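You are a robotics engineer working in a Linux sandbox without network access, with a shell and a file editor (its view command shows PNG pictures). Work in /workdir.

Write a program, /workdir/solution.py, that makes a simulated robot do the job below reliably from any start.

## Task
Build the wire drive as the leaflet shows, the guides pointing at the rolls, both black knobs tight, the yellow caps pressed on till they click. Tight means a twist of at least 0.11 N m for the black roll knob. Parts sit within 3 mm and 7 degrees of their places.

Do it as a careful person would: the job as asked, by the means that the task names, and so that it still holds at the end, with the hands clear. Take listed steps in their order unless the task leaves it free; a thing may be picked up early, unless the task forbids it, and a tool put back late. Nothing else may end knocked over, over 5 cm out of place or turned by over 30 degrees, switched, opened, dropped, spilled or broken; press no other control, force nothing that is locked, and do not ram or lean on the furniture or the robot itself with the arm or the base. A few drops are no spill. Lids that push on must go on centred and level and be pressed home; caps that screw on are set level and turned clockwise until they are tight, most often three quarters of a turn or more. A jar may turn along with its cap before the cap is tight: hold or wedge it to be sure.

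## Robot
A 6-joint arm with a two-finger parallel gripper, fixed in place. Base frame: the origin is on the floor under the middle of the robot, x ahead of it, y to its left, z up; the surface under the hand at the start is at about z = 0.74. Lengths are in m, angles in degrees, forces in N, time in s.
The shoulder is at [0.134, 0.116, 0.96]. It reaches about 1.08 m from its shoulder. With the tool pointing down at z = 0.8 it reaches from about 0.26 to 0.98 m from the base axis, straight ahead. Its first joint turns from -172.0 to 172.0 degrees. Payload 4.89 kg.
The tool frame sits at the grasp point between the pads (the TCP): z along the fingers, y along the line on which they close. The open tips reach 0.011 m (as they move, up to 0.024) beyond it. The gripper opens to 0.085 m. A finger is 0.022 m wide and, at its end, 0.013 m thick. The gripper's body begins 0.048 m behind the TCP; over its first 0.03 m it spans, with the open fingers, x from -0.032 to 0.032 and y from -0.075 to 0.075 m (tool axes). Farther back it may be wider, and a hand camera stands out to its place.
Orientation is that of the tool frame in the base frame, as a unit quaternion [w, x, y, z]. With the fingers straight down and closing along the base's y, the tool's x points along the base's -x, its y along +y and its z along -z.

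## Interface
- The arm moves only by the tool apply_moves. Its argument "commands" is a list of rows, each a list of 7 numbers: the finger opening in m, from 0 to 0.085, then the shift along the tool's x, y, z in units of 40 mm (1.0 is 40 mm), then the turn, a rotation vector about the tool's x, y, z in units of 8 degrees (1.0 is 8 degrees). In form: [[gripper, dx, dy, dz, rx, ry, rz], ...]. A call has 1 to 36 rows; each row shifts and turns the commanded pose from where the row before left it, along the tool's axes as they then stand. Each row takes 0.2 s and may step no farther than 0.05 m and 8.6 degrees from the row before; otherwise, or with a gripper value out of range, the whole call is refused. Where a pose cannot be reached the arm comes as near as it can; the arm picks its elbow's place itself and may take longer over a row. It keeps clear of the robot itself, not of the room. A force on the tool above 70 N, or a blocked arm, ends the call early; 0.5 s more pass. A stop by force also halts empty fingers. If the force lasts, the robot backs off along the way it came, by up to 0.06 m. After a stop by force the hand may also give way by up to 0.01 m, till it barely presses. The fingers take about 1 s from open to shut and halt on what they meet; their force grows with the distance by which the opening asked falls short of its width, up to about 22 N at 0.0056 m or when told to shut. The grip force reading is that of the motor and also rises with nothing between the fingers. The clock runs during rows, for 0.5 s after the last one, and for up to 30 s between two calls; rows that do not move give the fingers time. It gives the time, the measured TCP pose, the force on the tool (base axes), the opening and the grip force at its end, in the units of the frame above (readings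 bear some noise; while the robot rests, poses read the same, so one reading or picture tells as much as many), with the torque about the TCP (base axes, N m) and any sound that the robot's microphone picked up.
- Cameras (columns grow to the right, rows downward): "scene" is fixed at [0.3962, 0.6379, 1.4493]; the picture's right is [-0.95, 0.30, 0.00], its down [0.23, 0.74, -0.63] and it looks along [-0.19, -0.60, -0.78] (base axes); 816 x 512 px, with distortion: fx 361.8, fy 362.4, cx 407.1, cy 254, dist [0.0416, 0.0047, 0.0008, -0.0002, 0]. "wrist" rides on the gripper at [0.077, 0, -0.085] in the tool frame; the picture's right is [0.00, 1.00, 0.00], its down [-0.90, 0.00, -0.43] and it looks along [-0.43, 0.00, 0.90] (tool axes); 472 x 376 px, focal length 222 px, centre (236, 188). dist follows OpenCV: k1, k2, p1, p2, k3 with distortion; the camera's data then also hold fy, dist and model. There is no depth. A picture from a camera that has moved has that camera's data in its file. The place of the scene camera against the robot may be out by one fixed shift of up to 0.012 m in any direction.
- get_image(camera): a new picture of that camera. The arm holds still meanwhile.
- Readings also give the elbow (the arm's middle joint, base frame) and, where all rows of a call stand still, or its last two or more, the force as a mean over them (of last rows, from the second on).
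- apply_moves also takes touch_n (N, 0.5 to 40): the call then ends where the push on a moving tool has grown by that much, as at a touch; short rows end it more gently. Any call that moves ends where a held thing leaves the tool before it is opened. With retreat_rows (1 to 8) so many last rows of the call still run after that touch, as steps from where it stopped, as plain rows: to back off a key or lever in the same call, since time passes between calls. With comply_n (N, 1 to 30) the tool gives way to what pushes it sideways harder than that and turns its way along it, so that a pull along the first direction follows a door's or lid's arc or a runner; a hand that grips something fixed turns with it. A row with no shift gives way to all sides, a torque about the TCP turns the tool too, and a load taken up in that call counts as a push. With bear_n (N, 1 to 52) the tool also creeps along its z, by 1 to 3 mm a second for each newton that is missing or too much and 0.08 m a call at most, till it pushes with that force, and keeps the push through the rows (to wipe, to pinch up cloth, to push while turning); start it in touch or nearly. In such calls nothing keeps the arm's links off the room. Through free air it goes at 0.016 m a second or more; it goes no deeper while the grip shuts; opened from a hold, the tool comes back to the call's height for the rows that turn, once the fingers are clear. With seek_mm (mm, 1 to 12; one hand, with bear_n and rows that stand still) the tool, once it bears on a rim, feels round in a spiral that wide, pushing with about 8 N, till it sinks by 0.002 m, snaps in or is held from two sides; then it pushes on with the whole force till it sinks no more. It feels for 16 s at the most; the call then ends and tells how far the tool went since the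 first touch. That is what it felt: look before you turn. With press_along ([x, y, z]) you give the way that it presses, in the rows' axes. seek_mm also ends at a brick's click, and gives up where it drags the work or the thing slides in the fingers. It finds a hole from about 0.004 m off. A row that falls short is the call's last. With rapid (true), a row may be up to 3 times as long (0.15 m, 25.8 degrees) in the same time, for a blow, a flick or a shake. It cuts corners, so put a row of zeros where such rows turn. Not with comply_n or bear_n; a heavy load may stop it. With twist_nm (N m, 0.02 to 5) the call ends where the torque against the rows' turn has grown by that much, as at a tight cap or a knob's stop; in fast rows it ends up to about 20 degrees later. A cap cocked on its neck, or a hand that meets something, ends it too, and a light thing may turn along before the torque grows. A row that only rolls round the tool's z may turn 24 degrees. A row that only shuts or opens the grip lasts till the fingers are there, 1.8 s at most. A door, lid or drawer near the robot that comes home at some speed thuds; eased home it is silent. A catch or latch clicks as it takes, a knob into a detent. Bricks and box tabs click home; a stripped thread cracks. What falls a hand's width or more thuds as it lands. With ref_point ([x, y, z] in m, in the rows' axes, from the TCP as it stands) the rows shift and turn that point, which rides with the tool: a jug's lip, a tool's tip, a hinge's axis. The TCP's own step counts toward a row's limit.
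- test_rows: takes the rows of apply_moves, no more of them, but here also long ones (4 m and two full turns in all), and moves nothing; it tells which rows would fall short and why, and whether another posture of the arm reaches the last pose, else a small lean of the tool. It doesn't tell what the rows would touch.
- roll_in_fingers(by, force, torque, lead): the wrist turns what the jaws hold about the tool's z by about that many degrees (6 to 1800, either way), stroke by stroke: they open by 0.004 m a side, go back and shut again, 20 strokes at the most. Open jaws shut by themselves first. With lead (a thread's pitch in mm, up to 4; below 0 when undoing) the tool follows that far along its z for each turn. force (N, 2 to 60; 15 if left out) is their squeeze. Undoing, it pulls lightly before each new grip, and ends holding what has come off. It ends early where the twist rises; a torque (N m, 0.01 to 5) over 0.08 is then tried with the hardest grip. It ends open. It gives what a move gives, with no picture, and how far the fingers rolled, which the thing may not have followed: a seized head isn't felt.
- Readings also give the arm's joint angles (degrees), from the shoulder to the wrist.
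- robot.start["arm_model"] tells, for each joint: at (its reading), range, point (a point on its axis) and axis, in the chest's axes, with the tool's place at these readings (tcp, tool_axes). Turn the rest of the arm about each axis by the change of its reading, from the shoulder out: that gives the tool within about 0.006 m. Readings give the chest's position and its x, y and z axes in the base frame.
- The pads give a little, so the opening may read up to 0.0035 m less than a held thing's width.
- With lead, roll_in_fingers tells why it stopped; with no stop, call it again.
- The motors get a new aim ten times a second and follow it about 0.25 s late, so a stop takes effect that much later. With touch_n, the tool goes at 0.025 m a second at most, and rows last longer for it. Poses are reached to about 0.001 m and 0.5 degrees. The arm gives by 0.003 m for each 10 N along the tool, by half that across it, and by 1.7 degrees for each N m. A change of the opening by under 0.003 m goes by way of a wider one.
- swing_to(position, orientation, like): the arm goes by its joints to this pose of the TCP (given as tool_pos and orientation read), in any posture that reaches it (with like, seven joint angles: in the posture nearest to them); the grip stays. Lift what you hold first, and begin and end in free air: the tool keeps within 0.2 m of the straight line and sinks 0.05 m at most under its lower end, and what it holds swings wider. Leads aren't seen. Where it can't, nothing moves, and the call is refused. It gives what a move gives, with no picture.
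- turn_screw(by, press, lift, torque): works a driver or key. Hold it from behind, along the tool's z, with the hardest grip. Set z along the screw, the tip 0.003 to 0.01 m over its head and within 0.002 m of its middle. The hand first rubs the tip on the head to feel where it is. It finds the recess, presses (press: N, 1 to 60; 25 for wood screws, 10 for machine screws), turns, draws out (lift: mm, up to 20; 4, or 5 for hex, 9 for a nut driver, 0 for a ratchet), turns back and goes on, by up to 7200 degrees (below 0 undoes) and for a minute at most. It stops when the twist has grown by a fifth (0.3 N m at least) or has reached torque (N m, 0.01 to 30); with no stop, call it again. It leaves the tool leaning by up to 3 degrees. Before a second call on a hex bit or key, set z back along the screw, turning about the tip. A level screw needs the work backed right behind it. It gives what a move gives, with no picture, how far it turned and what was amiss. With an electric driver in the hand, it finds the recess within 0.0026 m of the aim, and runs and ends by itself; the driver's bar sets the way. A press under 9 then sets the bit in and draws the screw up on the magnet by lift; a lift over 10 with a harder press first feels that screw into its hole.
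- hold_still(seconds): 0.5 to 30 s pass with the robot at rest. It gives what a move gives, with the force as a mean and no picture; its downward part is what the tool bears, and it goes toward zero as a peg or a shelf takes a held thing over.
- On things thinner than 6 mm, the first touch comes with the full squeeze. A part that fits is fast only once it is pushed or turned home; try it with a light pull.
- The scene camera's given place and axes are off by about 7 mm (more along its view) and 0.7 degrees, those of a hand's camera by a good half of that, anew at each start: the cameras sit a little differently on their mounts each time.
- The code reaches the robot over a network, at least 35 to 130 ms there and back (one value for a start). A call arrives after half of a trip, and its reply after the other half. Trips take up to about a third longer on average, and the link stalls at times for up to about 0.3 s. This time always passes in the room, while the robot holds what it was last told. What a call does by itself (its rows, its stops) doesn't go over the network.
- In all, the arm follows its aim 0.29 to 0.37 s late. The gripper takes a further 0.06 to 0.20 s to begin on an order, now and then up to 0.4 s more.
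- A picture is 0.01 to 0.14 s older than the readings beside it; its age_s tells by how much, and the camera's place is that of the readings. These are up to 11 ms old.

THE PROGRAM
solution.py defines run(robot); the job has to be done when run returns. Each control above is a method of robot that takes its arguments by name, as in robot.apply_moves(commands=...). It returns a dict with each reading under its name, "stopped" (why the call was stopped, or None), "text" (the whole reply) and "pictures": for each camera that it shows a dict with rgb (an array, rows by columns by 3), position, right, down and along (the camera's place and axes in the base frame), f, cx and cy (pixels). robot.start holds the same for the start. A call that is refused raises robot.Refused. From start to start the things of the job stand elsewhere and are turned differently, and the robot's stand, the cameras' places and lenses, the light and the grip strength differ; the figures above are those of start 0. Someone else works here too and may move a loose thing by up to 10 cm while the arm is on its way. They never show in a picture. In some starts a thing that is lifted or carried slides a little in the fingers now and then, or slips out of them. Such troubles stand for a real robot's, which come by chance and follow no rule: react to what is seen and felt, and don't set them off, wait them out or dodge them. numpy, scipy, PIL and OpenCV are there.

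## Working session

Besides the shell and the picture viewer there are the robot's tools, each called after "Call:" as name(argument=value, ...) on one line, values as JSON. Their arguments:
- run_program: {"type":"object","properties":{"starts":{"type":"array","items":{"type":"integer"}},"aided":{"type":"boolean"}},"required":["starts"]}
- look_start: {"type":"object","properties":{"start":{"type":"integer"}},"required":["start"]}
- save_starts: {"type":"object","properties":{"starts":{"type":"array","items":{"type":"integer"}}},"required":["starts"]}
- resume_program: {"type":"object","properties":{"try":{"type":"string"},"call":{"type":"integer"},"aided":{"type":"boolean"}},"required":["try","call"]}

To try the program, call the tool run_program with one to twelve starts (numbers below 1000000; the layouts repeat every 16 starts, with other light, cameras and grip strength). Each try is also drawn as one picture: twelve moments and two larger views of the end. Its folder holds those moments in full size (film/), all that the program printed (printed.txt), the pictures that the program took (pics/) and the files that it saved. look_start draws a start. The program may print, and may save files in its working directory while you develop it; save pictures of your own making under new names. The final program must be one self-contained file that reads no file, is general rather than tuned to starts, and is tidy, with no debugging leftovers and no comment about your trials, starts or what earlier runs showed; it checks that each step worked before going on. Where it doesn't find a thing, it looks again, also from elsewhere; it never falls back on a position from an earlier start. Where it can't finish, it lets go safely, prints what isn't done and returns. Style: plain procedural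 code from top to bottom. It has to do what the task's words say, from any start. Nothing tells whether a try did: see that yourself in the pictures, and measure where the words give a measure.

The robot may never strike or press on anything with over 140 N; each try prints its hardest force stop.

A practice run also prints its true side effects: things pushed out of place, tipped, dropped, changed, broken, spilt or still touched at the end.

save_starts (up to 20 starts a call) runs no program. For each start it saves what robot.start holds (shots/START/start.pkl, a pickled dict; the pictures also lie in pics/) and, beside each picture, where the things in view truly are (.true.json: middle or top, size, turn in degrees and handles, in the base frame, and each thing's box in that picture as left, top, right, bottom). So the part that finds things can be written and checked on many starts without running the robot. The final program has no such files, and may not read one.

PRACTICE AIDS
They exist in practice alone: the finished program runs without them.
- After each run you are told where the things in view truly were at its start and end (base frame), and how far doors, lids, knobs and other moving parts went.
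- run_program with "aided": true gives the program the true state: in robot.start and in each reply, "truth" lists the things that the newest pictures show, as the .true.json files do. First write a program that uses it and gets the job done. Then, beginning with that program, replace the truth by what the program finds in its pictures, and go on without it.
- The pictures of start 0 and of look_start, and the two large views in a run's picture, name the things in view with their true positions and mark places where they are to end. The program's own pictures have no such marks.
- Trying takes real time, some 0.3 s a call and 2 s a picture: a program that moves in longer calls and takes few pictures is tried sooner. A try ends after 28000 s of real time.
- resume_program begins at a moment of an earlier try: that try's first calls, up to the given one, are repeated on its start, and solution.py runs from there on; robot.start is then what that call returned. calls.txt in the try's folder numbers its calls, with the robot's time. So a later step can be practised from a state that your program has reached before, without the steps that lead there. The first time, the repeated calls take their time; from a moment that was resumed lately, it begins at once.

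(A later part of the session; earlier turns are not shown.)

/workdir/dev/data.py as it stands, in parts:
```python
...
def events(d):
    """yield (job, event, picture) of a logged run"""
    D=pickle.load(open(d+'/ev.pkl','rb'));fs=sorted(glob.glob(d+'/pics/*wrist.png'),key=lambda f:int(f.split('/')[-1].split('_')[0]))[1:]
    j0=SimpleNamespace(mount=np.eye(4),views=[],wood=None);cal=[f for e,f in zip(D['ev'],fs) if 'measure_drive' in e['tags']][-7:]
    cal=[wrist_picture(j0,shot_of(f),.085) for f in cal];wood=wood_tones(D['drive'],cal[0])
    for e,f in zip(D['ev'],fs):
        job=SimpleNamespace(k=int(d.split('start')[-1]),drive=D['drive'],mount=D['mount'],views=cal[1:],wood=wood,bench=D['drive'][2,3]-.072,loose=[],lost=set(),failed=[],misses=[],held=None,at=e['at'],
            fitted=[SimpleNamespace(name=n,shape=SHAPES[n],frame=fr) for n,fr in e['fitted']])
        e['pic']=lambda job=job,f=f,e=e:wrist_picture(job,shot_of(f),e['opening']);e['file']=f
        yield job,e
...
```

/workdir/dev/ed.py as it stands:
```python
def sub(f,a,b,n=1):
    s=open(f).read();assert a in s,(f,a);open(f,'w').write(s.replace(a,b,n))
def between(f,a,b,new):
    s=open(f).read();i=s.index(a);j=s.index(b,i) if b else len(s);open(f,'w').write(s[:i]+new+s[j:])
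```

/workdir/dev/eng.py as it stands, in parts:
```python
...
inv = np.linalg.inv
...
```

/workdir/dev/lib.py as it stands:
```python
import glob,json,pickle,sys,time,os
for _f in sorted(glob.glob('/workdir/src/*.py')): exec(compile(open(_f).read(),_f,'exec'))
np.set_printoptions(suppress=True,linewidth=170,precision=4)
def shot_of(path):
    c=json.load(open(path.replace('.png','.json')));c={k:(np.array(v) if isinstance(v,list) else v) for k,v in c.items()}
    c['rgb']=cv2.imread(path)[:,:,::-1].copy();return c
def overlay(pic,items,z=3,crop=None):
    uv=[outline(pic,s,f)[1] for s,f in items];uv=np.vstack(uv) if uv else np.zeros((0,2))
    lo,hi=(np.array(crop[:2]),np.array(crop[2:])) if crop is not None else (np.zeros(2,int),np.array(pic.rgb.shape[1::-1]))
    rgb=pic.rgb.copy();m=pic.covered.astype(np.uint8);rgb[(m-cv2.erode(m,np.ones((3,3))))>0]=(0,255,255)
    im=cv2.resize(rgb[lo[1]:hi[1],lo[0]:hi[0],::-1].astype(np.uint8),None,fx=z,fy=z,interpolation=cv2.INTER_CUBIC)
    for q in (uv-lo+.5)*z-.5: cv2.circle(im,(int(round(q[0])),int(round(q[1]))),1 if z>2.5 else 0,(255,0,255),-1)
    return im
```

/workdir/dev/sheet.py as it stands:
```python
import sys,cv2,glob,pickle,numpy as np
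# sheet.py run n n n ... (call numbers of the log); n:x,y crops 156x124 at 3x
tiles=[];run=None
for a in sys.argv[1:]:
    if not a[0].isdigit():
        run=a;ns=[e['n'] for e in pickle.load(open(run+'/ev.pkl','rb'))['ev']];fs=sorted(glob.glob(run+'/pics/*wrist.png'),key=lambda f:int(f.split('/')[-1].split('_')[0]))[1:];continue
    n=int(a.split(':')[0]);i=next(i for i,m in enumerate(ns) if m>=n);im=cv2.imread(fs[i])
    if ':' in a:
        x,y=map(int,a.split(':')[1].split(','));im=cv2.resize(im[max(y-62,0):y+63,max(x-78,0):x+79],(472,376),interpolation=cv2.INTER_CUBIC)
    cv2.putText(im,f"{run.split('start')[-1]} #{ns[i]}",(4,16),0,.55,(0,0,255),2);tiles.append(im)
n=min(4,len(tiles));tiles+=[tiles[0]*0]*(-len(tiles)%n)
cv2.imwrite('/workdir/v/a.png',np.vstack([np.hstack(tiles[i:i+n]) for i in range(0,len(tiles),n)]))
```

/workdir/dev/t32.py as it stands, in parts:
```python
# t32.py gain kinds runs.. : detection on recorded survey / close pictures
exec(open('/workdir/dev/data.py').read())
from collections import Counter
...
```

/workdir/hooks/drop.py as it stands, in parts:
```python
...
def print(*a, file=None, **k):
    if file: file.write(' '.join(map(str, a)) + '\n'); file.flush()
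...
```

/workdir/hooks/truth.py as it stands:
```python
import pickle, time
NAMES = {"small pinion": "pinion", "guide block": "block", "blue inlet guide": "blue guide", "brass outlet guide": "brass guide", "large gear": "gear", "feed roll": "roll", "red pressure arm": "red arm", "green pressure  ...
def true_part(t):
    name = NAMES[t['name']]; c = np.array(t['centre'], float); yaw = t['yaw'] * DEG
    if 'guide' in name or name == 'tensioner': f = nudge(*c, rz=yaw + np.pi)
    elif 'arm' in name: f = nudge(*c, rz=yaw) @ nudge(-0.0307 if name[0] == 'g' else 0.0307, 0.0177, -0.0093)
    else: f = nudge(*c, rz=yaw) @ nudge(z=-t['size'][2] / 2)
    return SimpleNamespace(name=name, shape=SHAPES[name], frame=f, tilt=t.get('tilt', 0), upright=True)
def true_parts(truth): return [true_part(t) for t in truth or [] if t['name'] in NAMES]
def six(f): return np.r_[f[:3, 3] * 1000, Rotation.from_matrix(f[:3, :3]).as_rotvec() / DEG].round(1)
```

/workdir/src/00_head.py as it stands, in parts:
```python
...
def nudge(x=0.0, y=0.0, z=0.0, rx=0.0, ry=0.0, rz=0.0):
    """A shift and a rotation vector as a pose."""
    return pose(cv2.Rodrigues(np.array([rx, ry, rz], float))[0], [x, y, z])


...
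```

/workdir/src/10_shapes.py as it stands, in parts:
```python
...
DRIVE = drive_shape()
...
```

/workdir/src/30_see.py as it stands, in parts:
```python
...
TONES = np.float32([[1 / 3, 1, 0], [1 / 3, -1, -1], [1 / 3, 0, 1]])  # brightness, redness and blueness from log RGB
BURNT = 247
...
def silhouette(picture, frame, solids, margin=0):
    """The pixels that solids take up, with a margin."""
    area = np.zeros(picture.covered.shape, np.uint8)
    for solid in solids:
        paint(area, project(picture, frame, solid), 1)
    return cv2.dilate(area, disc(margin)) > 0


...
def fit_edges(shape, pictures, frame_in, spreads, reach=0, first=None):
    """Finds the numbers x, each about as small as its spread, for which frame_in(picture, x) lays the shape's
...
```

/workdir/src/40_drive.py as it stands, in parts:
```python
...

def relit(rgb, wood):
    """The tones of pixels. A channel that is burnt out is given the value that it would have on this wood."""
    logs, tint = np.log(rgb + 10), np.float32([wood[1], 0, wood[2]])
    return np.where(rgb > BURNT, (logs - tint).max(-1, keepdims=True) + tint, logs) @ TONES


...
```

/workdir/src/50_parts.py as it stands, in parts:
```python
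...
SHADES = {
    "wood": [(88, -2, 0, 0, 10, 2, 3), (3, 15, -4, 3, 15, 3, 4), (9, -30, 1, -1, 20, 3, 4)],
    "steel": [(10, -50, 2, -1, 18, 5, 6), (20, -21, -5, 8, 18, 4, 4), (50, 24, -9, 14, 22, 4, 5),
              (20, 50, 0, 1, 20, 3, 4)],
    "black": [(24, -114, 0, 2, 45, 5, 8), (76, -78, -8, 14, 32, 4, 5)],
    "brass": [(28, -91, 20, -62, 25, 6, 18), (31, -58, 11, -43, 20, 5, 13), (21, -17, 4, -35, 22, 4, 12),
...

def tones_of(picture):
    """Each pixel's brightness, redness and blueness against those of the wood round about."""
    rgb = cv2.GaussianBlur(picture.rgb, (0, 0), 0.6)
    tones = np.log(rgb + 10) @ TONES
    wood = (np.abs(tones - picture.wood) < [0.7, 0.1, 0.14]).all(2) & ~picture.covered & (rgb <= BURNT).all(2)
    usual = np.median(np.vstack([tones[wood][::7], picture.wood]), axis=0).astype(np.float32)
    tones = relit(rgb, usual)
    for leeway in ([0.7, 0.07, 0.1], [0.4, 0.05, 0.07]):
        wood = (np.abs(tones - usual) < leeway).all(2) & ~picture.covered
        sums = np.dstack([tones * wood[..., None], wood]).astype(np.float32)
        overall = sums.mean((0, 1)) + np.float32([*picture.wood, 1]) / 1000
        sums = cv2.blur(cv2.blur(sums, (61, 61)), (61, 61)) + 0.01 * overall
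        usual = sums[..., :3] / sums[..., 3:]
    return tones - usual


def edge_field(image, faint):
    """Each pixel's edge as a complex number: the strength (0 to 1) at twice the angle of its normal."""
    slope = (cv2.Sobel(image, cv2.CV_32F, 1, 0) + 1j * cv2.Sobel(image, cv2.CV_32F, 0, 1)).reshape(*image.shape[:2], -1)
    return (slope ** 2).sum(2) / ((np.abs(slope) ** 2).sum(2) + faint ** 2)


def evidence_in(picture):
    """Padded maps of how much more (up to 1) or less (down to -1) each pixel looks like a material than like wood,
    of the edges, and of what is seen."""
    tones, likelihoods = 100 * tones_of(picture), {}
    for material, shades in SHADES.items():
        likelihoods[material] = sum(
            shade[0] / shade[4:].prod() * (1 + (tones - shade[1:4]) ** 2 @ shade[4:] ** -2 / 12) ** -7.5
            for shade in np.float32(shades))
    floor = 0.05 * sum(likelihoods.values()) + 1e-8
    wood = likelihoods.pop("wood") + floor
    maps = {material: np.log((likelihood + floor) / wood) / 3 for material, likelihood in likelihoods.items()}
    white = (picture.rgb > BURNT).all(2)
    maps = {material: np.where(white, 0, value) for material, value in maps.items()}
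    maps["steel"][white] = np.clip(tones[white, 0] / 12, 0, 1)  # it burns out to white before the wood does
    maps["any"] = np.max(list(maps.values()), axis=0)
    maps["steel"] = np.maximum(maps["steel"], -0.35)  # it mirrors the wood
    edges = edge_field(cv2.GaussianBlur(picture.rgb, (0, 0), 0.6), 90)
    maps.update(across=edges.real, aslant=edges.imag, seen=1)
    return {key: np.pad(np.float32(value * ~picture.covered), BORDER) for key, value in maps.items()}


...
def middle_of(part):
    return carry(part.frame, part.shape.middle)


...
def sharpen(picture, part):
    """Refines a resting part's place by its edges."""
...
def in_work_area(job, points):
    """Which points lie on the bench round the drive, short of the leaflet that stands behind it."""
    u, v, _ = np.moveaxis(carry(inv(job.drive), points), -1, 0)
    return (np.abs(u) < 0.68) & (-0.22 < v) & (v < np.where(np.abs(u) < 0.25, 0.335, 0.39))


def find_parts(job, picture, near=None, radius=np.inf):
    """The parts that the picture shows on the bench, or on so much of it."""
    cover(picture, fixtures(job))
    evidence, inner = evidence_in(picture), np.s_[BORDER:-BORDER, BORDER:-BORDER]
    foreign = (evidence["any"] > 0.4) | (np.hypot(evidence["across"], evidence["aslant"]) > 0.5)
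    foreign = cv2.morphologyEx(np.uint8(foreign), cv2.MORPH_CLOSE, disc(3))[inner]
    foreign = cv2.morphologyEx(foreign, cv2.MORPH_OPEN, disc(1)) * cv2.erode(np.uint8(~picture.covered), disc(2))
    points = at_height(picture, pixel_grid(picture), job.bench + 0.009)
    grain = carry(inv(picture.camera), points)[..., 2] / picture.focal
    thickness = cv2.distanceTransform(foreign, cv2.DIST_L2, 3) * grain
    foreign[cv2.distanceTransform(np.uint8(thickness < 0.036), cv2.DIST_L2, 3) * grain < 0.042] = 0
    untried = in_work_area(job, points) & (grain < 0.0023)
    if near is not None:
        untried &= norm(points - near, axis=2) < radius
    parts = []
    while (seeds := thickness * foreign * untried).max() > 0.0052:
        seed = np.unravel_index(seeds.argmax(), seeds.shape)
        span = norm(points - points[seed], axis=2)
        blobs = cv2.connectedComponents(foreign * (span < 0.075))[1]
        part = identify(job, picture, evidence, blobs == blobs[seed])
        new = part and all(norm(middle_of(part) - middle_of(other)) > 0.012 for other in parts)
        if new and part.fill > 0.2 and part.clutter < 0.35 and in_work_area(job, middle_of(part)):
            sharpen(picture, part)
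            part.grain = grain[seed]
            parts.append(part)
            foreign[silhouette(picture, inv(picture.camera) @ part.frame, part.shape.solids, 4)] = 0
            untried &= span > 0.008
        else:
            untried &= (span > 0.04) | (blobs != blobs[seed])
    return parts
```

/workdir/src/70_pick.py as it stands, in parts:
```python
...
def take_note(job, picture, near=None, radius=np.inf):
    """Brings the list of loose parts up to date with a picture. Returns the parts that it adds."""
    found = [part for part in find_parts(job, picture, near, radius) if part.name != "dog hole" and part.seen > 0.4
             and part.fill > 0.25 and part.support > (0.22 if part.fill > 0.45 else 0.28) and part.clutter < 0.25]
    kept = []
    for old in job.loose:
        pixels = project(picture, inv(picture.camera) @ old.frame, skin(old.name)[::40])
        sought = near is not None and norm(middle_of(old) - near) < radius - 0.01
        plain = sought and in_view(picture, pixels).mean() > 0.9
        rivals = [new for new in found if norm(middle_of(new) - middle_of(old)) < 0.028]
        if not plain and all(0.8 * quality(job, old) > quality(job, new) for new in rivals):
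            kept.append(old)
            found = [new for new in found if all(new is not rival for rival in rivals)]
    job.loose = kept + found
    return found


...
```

View /workdir/v/a.png

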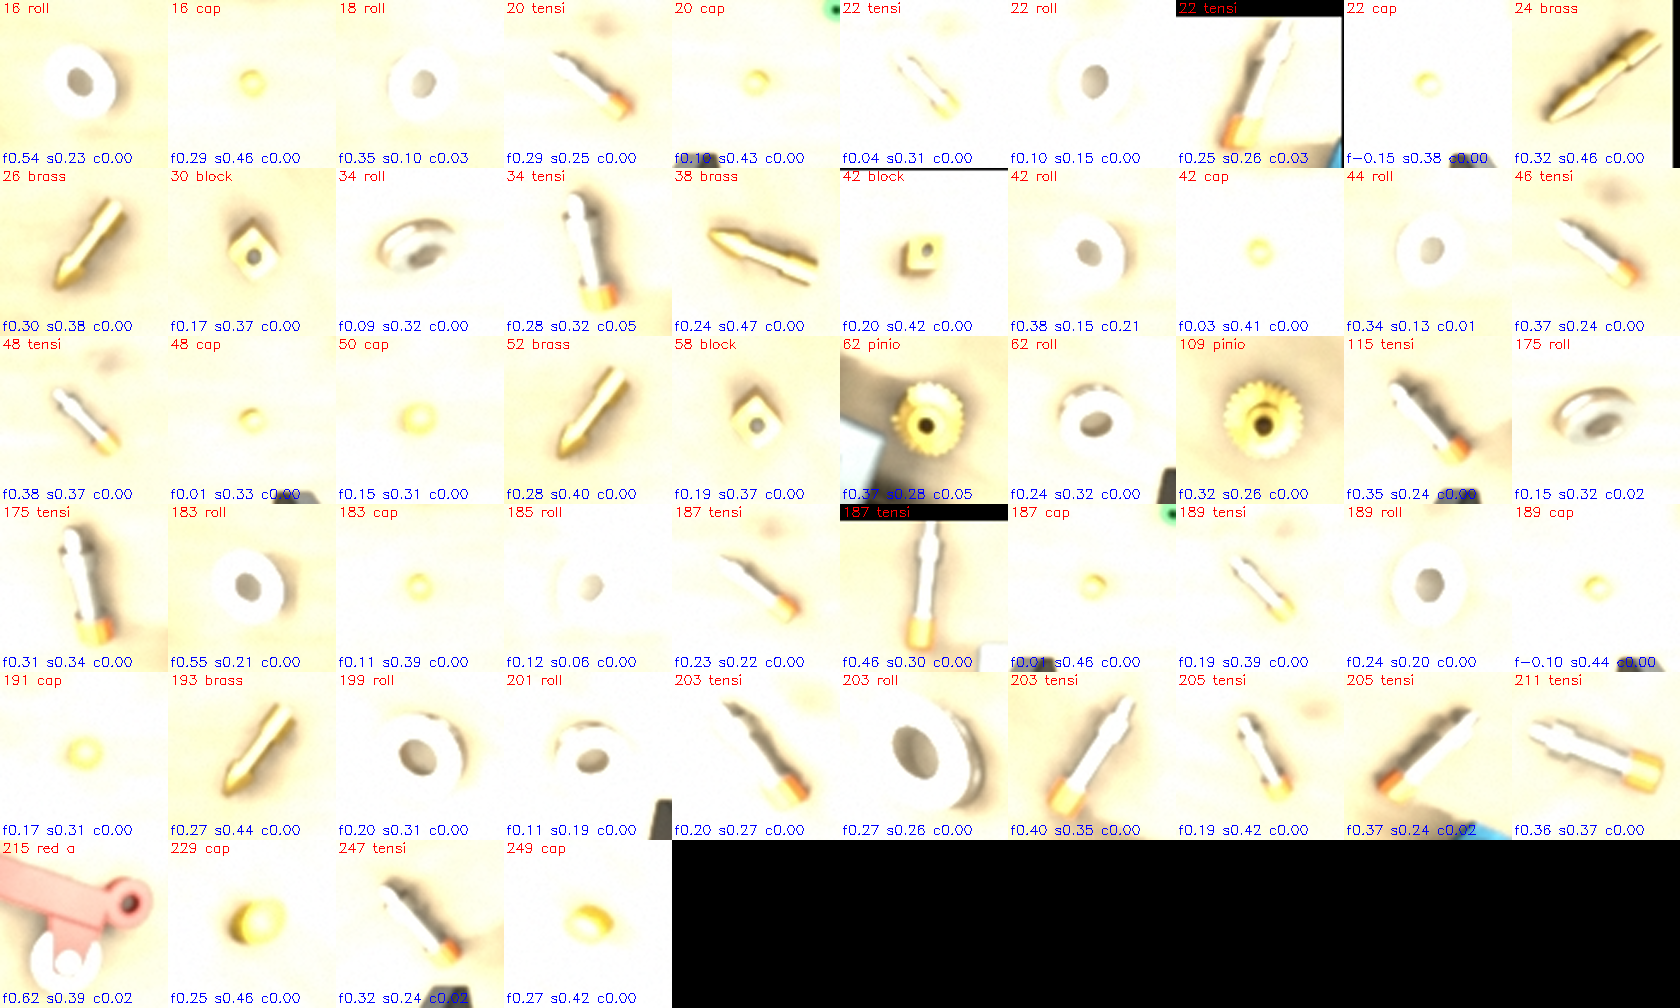

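```bash
cd /workdir; grep -n "tones_of\|relit" src/*.py dev/*.py | cut -c1-140 | head -20; python - <<'E'
exec(open('dev/ed.py').read())
between('src/50_parts.py','def tones_of(picture):','def edge_field','''def wood_around(picture, rgb):
    """The tones of the wood round about each pixel, and those of the wood in the picture as a whole."""
    tones = np.log(rgb + 10) @ TONES
    wood = (np.abs(tones - picture.wood) < [0.7, 0.1, 0.14]).all(2) & ~picture.covered & (rgb <= BURNT).all(2)
    usual = whole = np.median(np.vstack([tones[wood][::7], picture.wood]), axis=0).astype(np.float32)
    tones = relit(rgb, whole)
    for leeway in ([0.7, 0.07, 0.1], [0.4, 0.05, 0.07]):
        wood = (np.abs(tones - usual) < leeway).all(2) & ~picture.covered
        sums = np.dstack([tones * wood[..., None], wood]).astype(np.float32)
        overall = sums.mean((0, 1)) + np.float32([*picture.wood, 1]) / 1000
        sums = cv2.blur(cv2.blur(sums, (61, 61)), (61, 61)) + 0.01 * overall
        usual = sums[..., :3] / sums[..., 3:]
    return usual, whole


''')
between('src/50_parts.py','    tones, likelihoods = 100 * tones_of(picture), {}','    floor = 0.05','''    rgb, likelihoods = cv2.GaussianBlur(picture.rgb, (0, 0), 0.6), dict.fromkeys(SHADES, 0)
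    usual, whole = wood_around(picture, rgb)
    for material, shades in SHADES.items():
        for share, *numbers in shades:
            mean, spread = np.float32(numbers).reshape(2, 3)
            misfit = (100 * (relit(rgb, whole + mean / 100) - usual) - mean) ** 2 @ spread ** -2
            likelihoods[material] += share / spread.prod() * (1 + misfit / 12) ** -7.5
''')
sub('src/50_parts.py','''    maps["steel"][white] = np.clip(tones[white, 0] / 12, 0, 1)  # it burns out to white before the wood does
''','''    maps["steel"][white] = np.clip(5 * (relit(rgb, whole) - usual)[white, 0], 0, 1)  # it burns out before the wood does
''')
sub('src/50_parts.py','edges = edge_field(cv2.GaussianBlur(picture.rgb, (0, 0), 0.6), 90)','edges = edge_field(rgb, 90)')
sub('src/40_drive.py','''def relit(rgb, wood):
    """The tones of pixels. A channel that is burnt out is given the value that it would have on this wood."""
    logs, tint = np.log(rgb + 10), np.float32([wood[1], 0, wood[2]])''','''def relit(rgb, shade):
    """The tones of pixels. A channel that is burnt out is given the value that it would have in this shade."""
    logs, tint = np.log(rgb + 10), np.float32([shade[1], 0, shade[2]])''')
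E
export OMP_NUM_THREADS=1
(time python dev/t32.py 1 survey,inspect 70 runs/030_start121) 2>&1 | grep -v "^$\|user\|sys" &
python dev/t33.py runs/030_start121 70; wait
```

```text
src/40_drive.py:43:def relit(rgb, wood):
src/40_drive.py:57:    return np.float32([np.median(relit(rgb, tint)[:, 0]), *tint[1:]])
src/50_parts.py:33:def tones_of(picture):
src/50_parts.py:39:    tones = relit(rgb, usual)
src/50_parts.py:58:    tones, likelihoods = 100 * tones_of(picture), {}
dev/t25.py:4:t=tones_of(pic);rgb=cv2.GaussianBlur(pic.rgb,(0,0),.6)
dev/t7.py:7:        T=tones_of(pic);hid=np.zeros(T.shape[:2],np.uint8)
hit 160 miss 41 {'roll': 16, 'tensioner': 12, 'cap': 4, 'block': 3, 'brass guide': 3, 'pinion': 3} false 4 {'knob': 2, 'roll': 2}
real	3m11.923s
```

View /workdir/v/a.png

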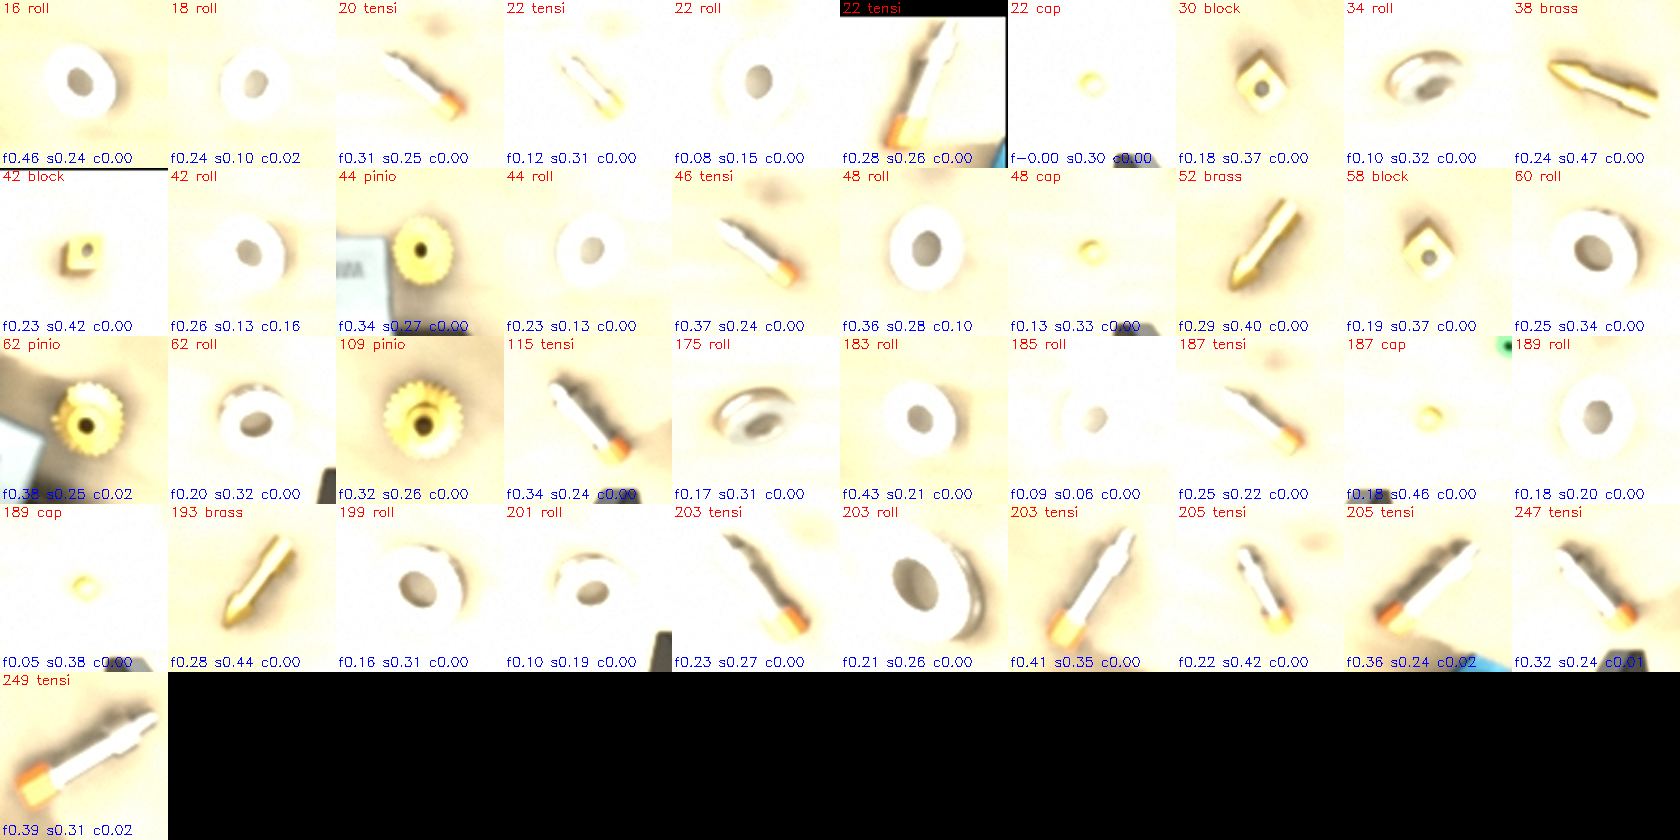

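```bash
cd /workdir; grep -v "apply_moves\|survey" runs/030_start121/log.txt | cut -c1-190 | sed -n 57,110p
```

```text
 951.1 #367   EXAM roll False None [ 271. -529. -805.] s0.00 sc0.00 lean0 
 951.1 #367 inspect roll [-248.    3.] f0.39 s0.43 c0.00 v1.00 q4.3 -> None 
1046.0 #405 !! locate the roll was not found 
1073.2 #417   STRAY roll False None [ 271. -529. -805.] s0.00 sc0.00 lean0 
1239.1 #477 !! locate the roll was not found 
1264.4 #489   STRAY roll False None [ 271. -529. -805.] s0.00 sc0.00 lean0 
1306.7 #505   EXAM roll True False [-408.  369.  -57.] s0.22 sc0.00 lean24 true-est(tool) [ 306.3   82.9 -242.6] dyaw 0 tilt=0
1306.7 #505 inspect roll* [-379.  372.] f0.34 s0.40 c0.10 v0.40 q0.5 -> roll* [-408.  369.] f0.60 s0.22 c0.00 v1.00 q4.2 true-est(tool) [ 306.3   82.9 -242.6] dyaw 0 tilt=0
1306.7 #505   grip FETCH lean24 t-42 w37 o51 m-3
1335.3 #507   follow True true-est(tool) [-265.9 -193.8 -226.5] dyaw 0 tilt=0
1347.1 #514 !! grasp the fingers met something beside the roll 
1364.7 #525   EXAM roll True False [-414.  362.  -55.] s0.28 sc0.00 lean45 true-est(tool) [ 299.8   80.3 -245.8] dyaw 0 tilt=0
1364.7 #525 inspect roll* [-408.  369.] f0.60 s0.22 c0.00 v1.00 q4.2 -> roll* [-414.  362.] f0.60 s0.28 c0.00 v1.00 q5.4 true-est(tool) [ 299.8   80.3 -245.8] dyaw 0 tilt=0
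1364.7 #525   grip FETCH lean45 t-42 w38 o52 m-15
1397.0 #527   follow True true-est(tool) [-271.9 -165.5 -235.3] dyaw 0 tilt=0
1407.2 #534 !! grasp the fingers met something beside the roll 
1424.8 #545   EXAM roll True False [-411.  363.  -58.] s0.43 sc0.00 lean49 true-est(tool) [ 300.8   89.  -241.2] dyaw 0 tilt=0
1424.8 #545 inspect roll* [-414.  362.] f0.60 s0.28 c0.00 v1.00 q5.4 -> roll* [-411.  363.] f0.60 s0.43 c0.00 v1.00 q8.2 true-est(tool) [ 300.8   89.  -241.2] dyaw 0 tilt=0
1424.8 #545   grip FETCH lean49 t38 w37 o51 m-17
1448.7 #546   follow True true-est(tool) [ 313.5   64.2 -232.8] dyaw 0 tilt=0
1455.3 #551   hold slid 0.2 turned 0.0 s0.19 op0.0 true-est(tool) [ 313.2   62.2 -232.8] dyaw 0 tilt=0
1459.2 #553 !! grasp the fingers did not shut on the roll 0.0
1468.6 #563   EXAM roll True False [-413.  367.  -56.] s0.36 sc0.00 lean47 true-est(tool) [ 305.3   87.9 -243.8] dyaw 0 tilt=0
1468.6 #563 inspect roll* [-411.  363.] f0.60 s0.19 c0.00 v1.00 q1.1 -> roll* [-413.  367.] f0.60 s0.36 c0.00 v1.00 q2.0 true-est(tool) [ 305.3   87.9 -243.8] dyaw 0 tilt=0
1468.6 #563   grip FETCH lean47 t-42 w37 o51 m-40
1497.2 #565   follow True true-est(tool) [-294.  -104.4 -251.1] dyaw 0 tilt=0
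1503.6 #569 !! grasp the fingers met something beside the roll 
1522.0 #580   EXAM roll True False [-414.  368.  -58.] s0.43 sc0.00 lean48 true-est(tool) [ 304.5   88.6 -246.4] dyaw 0 tilt=0
1522.0 #580 inspect roll* [-413.  367.] f0.60 s0.36 c0.00 v1.00 q2.0 -> roll* [-414.  368.] f0.60 s0.43 c0.00 v1.00 q2.5 true-est(tool) [ 304.5   88.6 -246.4] dyaw 0 tilt=0
1522.0 #580 !! choose_grip the roll lies where it can't be gripped 
1550.9 #590   EXAM roll True False [-413.  369.  -58.] s0.39 sc0.00 lean48 true-est(tool) [ 304.8   88.9 -246.3] dyaw 0 tilt=0
1550.9 #590 inspect roll* [-414.  368.] f0.60 s0.43 c0.00 v1.00 q2.5 -> roll* [-413.  369.] f0.60 s0.39 c0.00 v1.00 q2.2 true-est(tool) [ 304.8   88.9 -246.3] dyaw 0 tilt=0
1550.9 #590 !! choose_grip the roll lies where it can't be gripped 
1580.4 #600   EXAM roll True False [-413.  370.  -57.] s0.36 sc0.00 lean44 true-est(tool) [ 306.1   90.5 -246.2] dyaw 0 tilt=0
1580.4 #600 inspect roll* [-413.  369.] f0.60 s0.39 c0.00 v1.00 q2.2 -> roll* [-413.  370.] f0.60 s0.36 c0.00 v1.00 q2.0 true-est(tool) [ 306.1   90.5 -246.2] dyaw 0 tilt=0
1580.4 #600 !! choose_grip the roll lies where it can't be gripped 
1607.2 #610   EXAM roll True False [-416.  366.  -54.] s0.34 sc0.00 lean54 true-est(tool) [ 306.8   85.3 -242.4] dyaw 0 tilt=0
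1607.2 #610 inspect roll* [-413.  370.] f0.60 s0.36 c0.00 v1.00 q2.0 -> roll* [-416.  366.] f0.60 s0.34 c0.00 v1.00 q2.0 true-est(tool) [ 306.8   85.3 -242.4] dyaw 0 tilt=0
1607.2 #610   grip FETCH lean54 t38 w37 o51 m-35
1630.7 #611   follow True true-est(tool) [ 320.5   52.5 -233.9] dyaw 0 tilt=0
1636.6 #615   hold slid 0.0 turned 0.0 s0.00 op0.1 true-est(tool) [ 320.7   49.8 -234.4] dyaw 0 tilt=0
1640.5 #617 !! grasp the fingers did not shut on the roll 0.0001
1640.5 #617 !! do_step the roll could not be fitted 
```

```bash
cd /workdir; python - <<'E'
exec(open('dev/ed.py').read())
between('src/70_pick.py','''    found = [part for part in find_parts(job, picture, near, radius)''','    kept = []','''    found = find_parts(job, picture, near, radius)
''')
between('src/50_parts.py','''        if new and part.fill > 0.2 and''','            untried &= span > 0.008','''        if new and part.fill > 0.2 * strict and part.clutter < 0.35 and in_work_area(job, middle_of(part)):
            sharpen(picture, part)
            part.grain = grain[seed]
            parts.append(part)
            foreign[silhouette(picture, inv(picture.camera) @ part.frame, part.shape.solids, 4)] = 0
''')
sub('src/50_parts.py','''    parts = []
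    while (seeds''','''    parts, strict = [], np.clip(1.2 - 0.1 * job.setbacks, 0.7, 1)
    while (seeds''')
sub('src/50_parts.py','''(blobs != blobs[seed])
    return parts
''','''(blobs != blobs[seed])
    return [part for part in parts if part.name != "dog hole" and part.seen > 0.4 and part.clutter < 0.25
            and part.fill > 0.25 * strict and part.support > (0.22 if part.fill > 0.45 else 0.28) * strict]
''')
sub('src/50_parts.py','''    """The parts that the picture shows on the bench, or on so much of it."""''','''    """The parts that the picture shows on the bench, or on so much of it. After setbacks, fainter ones count too."""''')
sub('dev/data.py','misses=[],held=None,at=','misses=[],setbacks=int(os.environ.get("SB",0)),held=None,at=')
E
export OMP_NUM_THREADS=1
(SB=5 python dev/t32.py 1 survey,inspect 70 runs/030_start121) 2>&1 | grep -v "^$\|user\|sys" &
(SB=5 python dev/t32.py 1 survey,inspect 10 runs/030_start21[2-9] runs/030_start22?) 2>&1 | grep -v "^$\|user\|sys"; wait
```

```text
hit 186 miss 15 {'roll': 10, 'tensioner': 1, 'cap': 3, 'block': 1} false 13 {'tensioner': 2, 'roll': 6, 'knob': 4, 'gear': 1}
hit 431 miss 0 {} false 13 {'knob': 5, 'red arm': 1, 'roll': 5, 'block': 1, 'tensioner': 1}
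```

```bash
cd /workdir; for s in 213 214 219 222; do echo "== $s"; grep -v "apply_moves\|survey\|follow\|grip f" runs/030_start$s/log.txt | grep -B4 -A4 "!!.*\(seem\|go into\|shut\)" | cut -c1-175; done
```

```text
== 213
 125.5 #56   hold slid 0.1 turned 0.1 s0.16 op16.0 true-est(tool) [-0.2  0.4 -0.4] dyaw 0 tilt=0
 131.3 #59   hold slid 0.7 turned 0.0 s0.19 op16.0 true-est(tool) [ 0.6 -0.4  0.5] dyaw 0 tilt=0
 138.7 #64   lowered [-0.1 -0.   0.3  0.1 -0.  -0.1]
 141.9 #67   SEAT pinion False s0.24 mm0.8 [ 0.3  0.1 -0.1 -0. ] true-est(tool) [0.6 0.3 0.2] dyaw 0 tilt=0
 141.9 #67 !! fit_part the pinion does not seem to be in its seat 
 164.2 #79   STRAY pinion True False [  0. -22.  11.] s0.27 sc0.00 lean7 true-est(tool) [ 0.7 -0.3  0.4] dyaw 0 tilt=0
 178.7 #81 DONE pinion cpu 53
 183.2 #83 inspect gear [129. -87.] f0.70 s0.53 c0.00 v0.98 q8.6 -> gear [128. -87.] f0.67 s0.42 c0.00 v1.00 q8.1 true-est(tool) [ 0.1  0.2 -0.5] dyaw 0 tilt=0
 191.8 #89   hold slid 0.5 turned 0.1 s0.37 op17.9 true-est(tool) [ 0.7  0.  -0.5] dyaw 0 tilt=0
== 214
 913.1 #323 DONE red arm cpu 71
 919.7 #325 inspect green arm [172. -63.] f0.76 s0.56 c0.00 v1.00 q9.5 -> green arm [171. -63.] f0.79 s0.60 c0.01 v1.00 q11.5 true-est(tool) [-0.3 -0.3  0. ] dyaw -0 tilt=0
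 931.3 #332   hold slid 0.4 turned 0.2 s0.38 op15.9 true-est(tool) [-0.   0.1  0.4] dyaw -0 tilt=0
 938.5 #335   hold slid 0.9 turned 0.3 s0.38 op15.9 true-est(tool) [-0.9 -0.4  0.5] dyaw -1 tilt=0
 954.2 #344 !! lower_into the green arm did not go into its seat 
 965.4 #349   put down [207.  80. -60.]
 967.6 #351 inspect green arm [207.  80.] f0.79 s0.38 c0.01 v1.00 q7.3 -> green arm [207.  81.] f0.79 s0.62 c0.01 v1.00 q11.9 true-est(tool) [ 0.9 -0.7  0. ] dyaw -0 tilt=0
 977.9 #358   hold slid 0.5 turned 0.1 s0.45 op15.5 true-est(tool) [-0.1 -0.4  0.2] dyaw 0 tilt=0
 983.6 #361   hold slid 0.8 turned 0.4 s0.37 op15.5 true-est(tool) [-0.9 -1.5  0.4] dyaw 0 tilt=0
== 219
 577.5 #233       roll_in_fingers {'by': 1800, 'force': 15, 'torque': 0.16, 'lead': 1.0} uv [-33.   1.  60.] op 0.0376 F [-0.7, 0.3, 0.7] fingers rolled: 208.0 | strokes: 4 | 
 620.5 #239 DONE knob cpu 67
 623.9 #241 inspect knob [319. -82.] f0.77 s0.50 c0.00 v1.00 q9.8 -> knob [318. -82.] f0.77 s0.59 c0.00 v1.00 q11.3 true-est(tool) [-0.6  0.6 -0.3] dyaw 0 tilt=0
 633.4 #248   hold slid 0.0 turned 0.0 s0.06 op0.0 true-est(tool) [-84.   33.7  -0.8] dyaw 0 tilt=0
 637.1 #250 !! grasp the fingers did not shut on the knob 0.0
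 639.1 #252 inspect knob [319. -82.] f0.77 s0.06 c0.00 v1.00 q0.4 -> None 
 641.7 #254 inspect knob [356.  -0.] f0.75 s0.56 c0.00 v1.00 q9.8 -> knob [356.  -0.] f0.75 s0.57 c0.00 v1.00 q10.8 true-est(tool) [-0.2  0.8 -0.3] dyaw 0 tilt=0
 652.4 #262   hold slid 0.5 turned 0.1 s0.41 op24.7 true-est(tool) [-0.2  1.4 -1.4] dyaw 0 tilt=0
 658.2 #265   hold slid 0.2 turned 0.1 s0.38 op24.7 true-est(tool) [-0.9 -0.3 -1.1] dyaw 0 tilt=1
--
 902.6 #314   hold slid 0.3 turned 0.2 s0.42 op15.7 true-est(tool) [ 1.2 -0.6 -0.8] dyaw -1 tilt=0
 907.7 #317   hold slid 0.3 turned 0.8 s0.34 op15.7 true-est(tool) [0.8 0.5 0.2] dyaw -0 tilt=0
 920.7 #322   lowered [ 0.2 -0.5  1.1 -0.   1.2  0.1]
 923.9 #325   SEAT green arm False s0.44 mm4.2 [ 2.1 -0.3 -2.5 -0.6] true-est(tool) [ 0.1  0.2 -0.2] dyaw -1 tilt=0
 923.9 #325 !! fit_part the green arm does not seem to be in its seat 
 949.8 #337   STRAY green arm True False [47. 46. 19.] s0.47 sc0.00 lean0 true-est(tool) [ 0.3  0.6 -0.8] dyaw -0 tilt=0
 971.5 #339 DONE green arm cpu 94
 975.9 #341 inspect tensioner [ 18. 185.] f0.55 s0.33 c0.01 v1.00 q5.8 -> tensioner [ 20. 184.] f0.55 s0.31 c0.01 v1.00 q5.5 true-est(tool) [-0.6  1.5  0.3] dyaw 1 tilt=0
 990.4 #348   hold slid 0.2 turned 0.3 s0.33 op14.7 true-est(tool) [ 0.5 -1.3  0.5] dyaw 0 tilt=0
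--
1040.8 #374   hold slid 0.2 turned 0.2 s0.33 op14.6 true-est(tool) [-0.5  1.2  1. ] dyaw -1 tilt=0
1053.3 #381   laid [-1.4 -0.2  1.5  0.1 -0.6 -0. ]
1053.3 #381   lowered [-1.4 -0.2  1.5  0.1 -0.6 -0. ]
1056.9 #384   SEAT tensioner False s0.43 mm15.3 [-1.6  0.1  5.4  0.3] true-est(tool) [-3.6  1.  -3.2] dyaw 1 tilt=17
1056.9 #384 !! fit_part the tensioner does not seem to be in its seat 
1080.1 #396   STRAY tensioner True False [70. 97. 23.] s0.35 sc0.00 lean19 true-est(tool) [1.4 1.9 1.2] dyaw 0 tilt=17
1080.1 #396   grip FETCH lean19 t0 w15 o29 m7
1115.1 #403   hold slid 0.2 turned 1.1 s0.31 op14.7 true-est(tool) [-2.5  0.8  2.6] dyaw 1 tilt=17
1125.9 #408   put down [201.  96. -64.]
== 222
 235.8 #105   SEAT pinion True s0.28 mm0.9 [-0.8  0.2 -0.1 -0.1] true-est(tool) [ 0.1 -0.8  0.2] dyaw 0 tilt=0
 235.8 #105 DONE pinion cpu 65
 238.7 #107 inspect gear [144. -22.] f0.73 s0.50 c0.00 v1.00 q8.2 -> gear [145. -22.] f0.68 s0.50 c0.00 v1.00 q9.5 true-est(tool) [ 0.2 -1.  -0.5] dyaw 0 tilt=0
 250.4 #114   hold slid 0.1 turned 0.0 s0.01 op0.2 true-est(tool) [-74.  -42.4  -0.4] dyaw 0 tilt=0
 254.2 #116 !! grasp the fingers did not shut on the gear 0.0002
 260.6 #118 inspect gear [-332.  190.] f0.70 s0.55 c0.00 v1.00 q7.9 -> gear [-332.  188.] f0.71 s0.54 c0.00 v1.00 q10.3 true-est(tool) [ 1.   0.3 -0.4] dyaw 0 tilt=0
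 273.4 #127   hold slid 0.7 turned 1.2 s0.42 op17.5 true-est(tool) [ 0.3  0.2 -0.1] dyaw 0 tilt=0
 275.7 #129 !! bring_over the arm was stopped on its way: stopped in row 1: the held thing left the tool; the commanded pose is now the measured one 
 303.9 #142   EXAM gear True True [-335.  188.  -61.] s0.50 sc0.00 lean0 true-est(tool) [-0.6  1.  -0.3] dyaw 0 tilt=0
--
1064.2 #370   hold slid 0.3 turned 1.1 s0.39 op15.6 true-est(tool) [-1.6 -0.   0.4] dyaw 0 tilt=0
1069.3 #373   hold slid 1.1 turned 0.2 s0.40 op15.6 true-est(tool) [-1.7 -1.   0.9] dyaw -0 tilt=0
1078.2 #379   lowered [-0.7 -0.4  2.3  0.1  1.5  0. ]
1082.1 #382   SEAT green arm False s0.46 mm4.6 [ 1.6 -0.3 -1.5  0. ] true-est(tool) [-1.2 -1.6 -0.2] dyaw -0 tilt=0
1082.1 #382 !! fit_part the green arm does not seem to be in its seat 
1109.2 #394   STRAY green arm True False [47. 46. 19.] s0.46 sc0.00 lean1 true-est(tool) [-1.1 -1.1 -0.4] dyaw -0 tilt=0
1125.2 #396 DONE green arm cpu 136
1129.7 #398 inspect tensioner [166.  80.] f0.68 s0.46 c0.04 v1.00 q9.5 -> tensioner [167.  81.] f0.64 s0.41 c0.00 v1.00 q7.9 true-est(tool) [ 0.4 -1.3  0.3] dyaw -3 tilt=0
1129.7 #398   grip FETCH lean0 t0 w14 o28 m13
```

```bash
cd /workdir; python - <<'E'
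import re,glob,numpy as np,collections
S=collections.defaultdict(list)
for f in glob.glob('runs/0[23]*/log.txt'):
    if f[5:8]<'021':continue
    for l in open(f):
        m=re.search(r'(SEAT|FINAL) ([a-z ]+) (True|False) s(\S+) mm(\S+)',l)
        if m and float(m[5])<3: S[m[1],m[2]].append((float(m[4]),f[5:-8]))
        m=re.search(r'(STRAY|EXAM) ([a-z ]+) True .* s(0\S+) ',l)
        if m: S[m[1],m[2]].append((float(m[3]),f[5:-8]))
        m=re.search(r'inspect .*-> ([a-z ]+) \[.* s(0\S+) ',l)
        if m: S['insp',m[1]].append((float(m[2]),f[5:-8]))
for k in sorted(S):
    v=sorted(S[k]);print(k,len(v),'med',v[len(v)//2][0],'low',[(a,b[9:]) for a,b in v[:3]])
E
```

```text
('EXAM', 'block') 15 med 0.62 low [(0.47, '136'), (0.48, '133'), (0.51, '133')]
('EXAM', 'blue guide') 8 med 0.57 low [(0.52, '133'), (0.56, '131'), (0.56, '137')]
('EXAM', 'brass guide') 11 med 0.51 low [(0.45, '136'), (0.46, '136'), (0.47, '112')]
('EXAM', 'cap') 21 med 0.6 low [(0.46, '135'), (0.48, '135'), (0.54, '218')]
('EXAM', 'gear') 28 med 0.59 low [(0.43, '139'), (0.48, '139'), (0.5, '222')]
('EXAM', 'green arm') 17 med 0.58 low [(0.44, '135'), (0.48, '119'), (0.55, '137')]
('EXAM', 'knob') 9 med 0.58 low [(0.51, '136'), (0.56, '139'), (0.58, '131')]
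('EXAM', 'pinion') 11 med 0.5 low [(0.37, '136'), (0.42, '133'), (0.45, '139')]
('EXAM', 'red arm') 14 med 0.58 low [(0.44, '213'), (0.47, '131'), (0.51, '132')]
('EXAM', 'roll') 32 med 0.7 low [(0.22, '121'), (0.28, '121'), (0.34, '121')]
('EXAM', 'tensioner') 16 med 0.4 low [(0.27, '213'), (0.28, '136'), (0.29, '136')]
('FINAL', 'blue guide') 45 med 0.49 low [(0.38, '136'), (0.39, '213'), (0.39, '222')]
('FINAL', 'brass guide') 45 med 0.49 low [(0.37, '213'), (0.39, '136'), (0.39, '137')]
('FINAL', 'green arm') 45 med 0.55 low [(0.4, '213'), (0.43, '136'), (0.44, '222')]
('FINAL', 'red arm') 44 med 0.56 low [(0.41, '213'), (0.46, '136'), (0.46, '218')]
('FINAL', 'tensioner') 88 med 0.45 low [(0.3, '213'), (0.31, '136'), (0.31, '213')]
('SEAT', 'block') 48 med 0.57 low [(0.34, '219'), (0.35, '136'), (0.4, '139')]
('SEAT', 'blue guide') 45 med 0.48 low [(0.34, '136'), (0.37, '219'), (0.38, '222')]
('SEAT', 'brass guide') 45 med 0.54 low [(0.42, '136'), (0.43, '137'), (0.44, '111')]
('SEAT', 'gear') 93 med 0.58 low [(0.35, '121'), (0.36, '121'), (0.37, '121')]
('SEAT', 'green arm') 46 med 0.55 low [(0.32, '213'), (0.39, '220'), (0.41, '111')]
('SEAT', 'pinion') 47 med 0.38 low [(0.24, '213'), (0.28, '219'), (0.28, '222')]
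('SEAT', 'red arm') 46 med 0.52 low [(0.31, '213'), (0.39, '136'), (0.39, '213')]
('SEAT', 'roll') 90 med 0.72 low [(0.42, '213'), (0.5, '220'), (0.52, '113')]
('SEAT', 'tensioner') 88 med 0.52 low [(0.35, '213'), (0.37, '136'), (0.37, '213')]
('STRAY', 'block') 5 med 0.51 low [(0.46, '133'), (0.5, '132'), (0.51, '137')]
('STRAY', 'blue guide') 1 med 0.48 low [(0.48, '138')]
('STRAY', 'brass guide') 5 med 0.42 low [(0.41, '139'), (0.41, '218'), (0.42, '139')]
('STRAY', 'cap') 23 med 0.3 low [(0.23, '139'), (0.25, '136'), (0.25, '136')]
('STRAY', 'gear') 4 med 0.55 low [(0.33, '139'), (0.51, '134'), (0.55, '138')]
('STRAY', 'green arm') 5 med 0.47 low [(0.39, '132'), (0.46, '222'), (0.47, '219')]
('STRAY', 'knob') 2 med 0.29 low [(0.28, '136'), (0.29, '136')]
('STRAY', 'pinion') 4 med 0.39 low [(0.27, '213'), (0.3, '131'), (0.39, '137')]
('STRAY', 'red arm') 2 med 0.57 low [(0.56, '134'), (0.57, '134')]
('STRAY', 'tensioner') 5 med 0.46 low [(0.35, '136'), (0.35, '219'), (0.46, '135')]
('insp', 'block') 65 med 0.64 low [(0.42, '213'), (0.43, '121'), (0.47, '136')]
('insp', 'blue guide') 60 med 0.55 low [(0.44, '136'), (0.44, '213'), (0.45, '221')]
('insp', 'brass guide') 73 med 0.56 low [(0.36, '213'), (0.41, '119'), (0.42, '222')]
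('insp', 'cap') 99 med 0.61 low [(0.46, '213'), (0.47, '136'), (0.48, '213')]
('insp', 'gear') 128 med 0.61 low [(0.37, '136'), (0.41, '219'), (0.42, '213')]
('insp', 'green arm') 83 med 0.63 low [(0.48, '213'), (0.5, '132'), (0.51, '213')]
('insp', 'knob') 93 med 0.67 low [(0.51, '136'), (0.54, '213'), (0.55, '213')]
('insp', 'pinion') 76 med 0.46 low [(0.28, '121'), (0.29, '213'), (0.3, '121')]
('insp', 'red arm') 61 med 0.63 low [(0.44, '213'), (0.48, '213'), (0.5, '136')]
('insp', 'roll') 110 med 0.72 low [(0.45, '213'), (0.46, '132'), (0.51, '219')]
('insp', 'tensioner') 119 med 0.45 low [(0.22, '213'), (0.27, '213'), (0.27, '213')]
```

```bash
cd /workdir; cat > dev/t34.py <<'E'
# support of the drive in its calibration views, per run, against the supports of the parts
exec(open('/workdir/dev/data.py').read())
import re
for d in sys.argv[1:]:
    job,e=next(events(d))
    x,s=fit_edges(DRIVE,job.views,lambda p,x:inv(p.given@job.mount)@job.drive@nudge(*x),[.001]*3)
    L=open(d+'/log.txt').read()
    med=lambda pat:np.median([float(v) for v in re.findall(pat,L)] or [0])
    print(d[5:],f"drive {s:.2f} wood {job.wood[0]:.2f}",'pinion %.2f'%med(r'SEAT pinion \w+ s(\S+)'),'tens %.2f'%med(r'-> tensioner \[.* s(0\S+) '),'final %.2f'%med(r'FINAL [a-z ]+ True s(\S+)'))
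E
OMP_NUM_THREADS=1 python dev/t34.py runs/029_start* runs/030_start* | sort -k3; OMP_NUM_THREADS=1 python dev/sheet.py runs/030_start213 10 52 67 runs/030_start215 10
```

```text
030_start213 drive 0.40 wood 5.22 pinion 0.24 tens 0.27 final 0.38
030_start121 drive 0.41 wood 5.70 pinion 0.29 tens 0.00 final 0.00
030_start222 drive 0.45 wood 4.95 pinion 0.28 tens 0.39 final 0.41
029_start136 drive 0.45 wood 5.20 pinion 0.29 tens 0.31 final 0.39
030_start219 drive 0.46 wood 5.13 pinion 0.28 tens 0.31 final 0.40
030_start218 drive 0.47 wood 4.95 pinion 0.32 tens 0.31 final 0.41
030_start220 drive 0.47 wood 5.06 pinion 0.29 tens 0.38 final 0.42
029_start133 drive 0.47 wood 5.07 pinion 0.32 tens 0.39 final 0.43
030_start214 drive 0.48 wood 5.09 pinion 0.29 tens 0.35 final 0.41
029_start131 drive 0.50 wood 5.08 pinion 0.31 tens 0.42 final 0.47
029_start139 drive 0.51 wood 5.13 pinion 0.29 tens 0.40 final 0.42
029_start132 drive 0.51 wood 5.24 pinion 0.38 tens 0.00 final 0.50
029_start135 drive 0.52 wood 5.06 pinion 0.35 tens 0.47 final 0.45
030_start221 drive 0.53 wood 4.99 pinion 0.33 tens 0.41 final 0.47
029_start137 drive 0.53 wood 5.14 pinion 0.38 tens 0.37 final 0.43
030_start212 drive 0.54 wood 5.03 pinion 0.49 tens 0.45 final 0.49
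030_start217 drive 0.54 wood 5.23 pinion 0.39 tens 0.44 final 0.47
029_start134 drive 0.55 wood 5.00 pinion 0.37 tens 0.42 final 0.48
030_start216 drive 0.57 wood 5.08 pinion 0.41 tens 0.47 final 0.49
029_start130 drive 0.58 wood 5.22 pinion 0.44 tens 0.47 final 0.53
029_start138 drive 0.59 wood 4.86 pinion 0.41 tens 0.50 final 0.57
030_start215 drive 0.60 wood 4.96 pinion 0.39 tens 0.54 final 0.54
029_start141 drive 0.62 wood 5.27 pinion 0.47 tens 0.52 final 0.56
029_start140 drive 0.64 wood 5.19 pinion 0.49 tens 0.52 final 0.54
```

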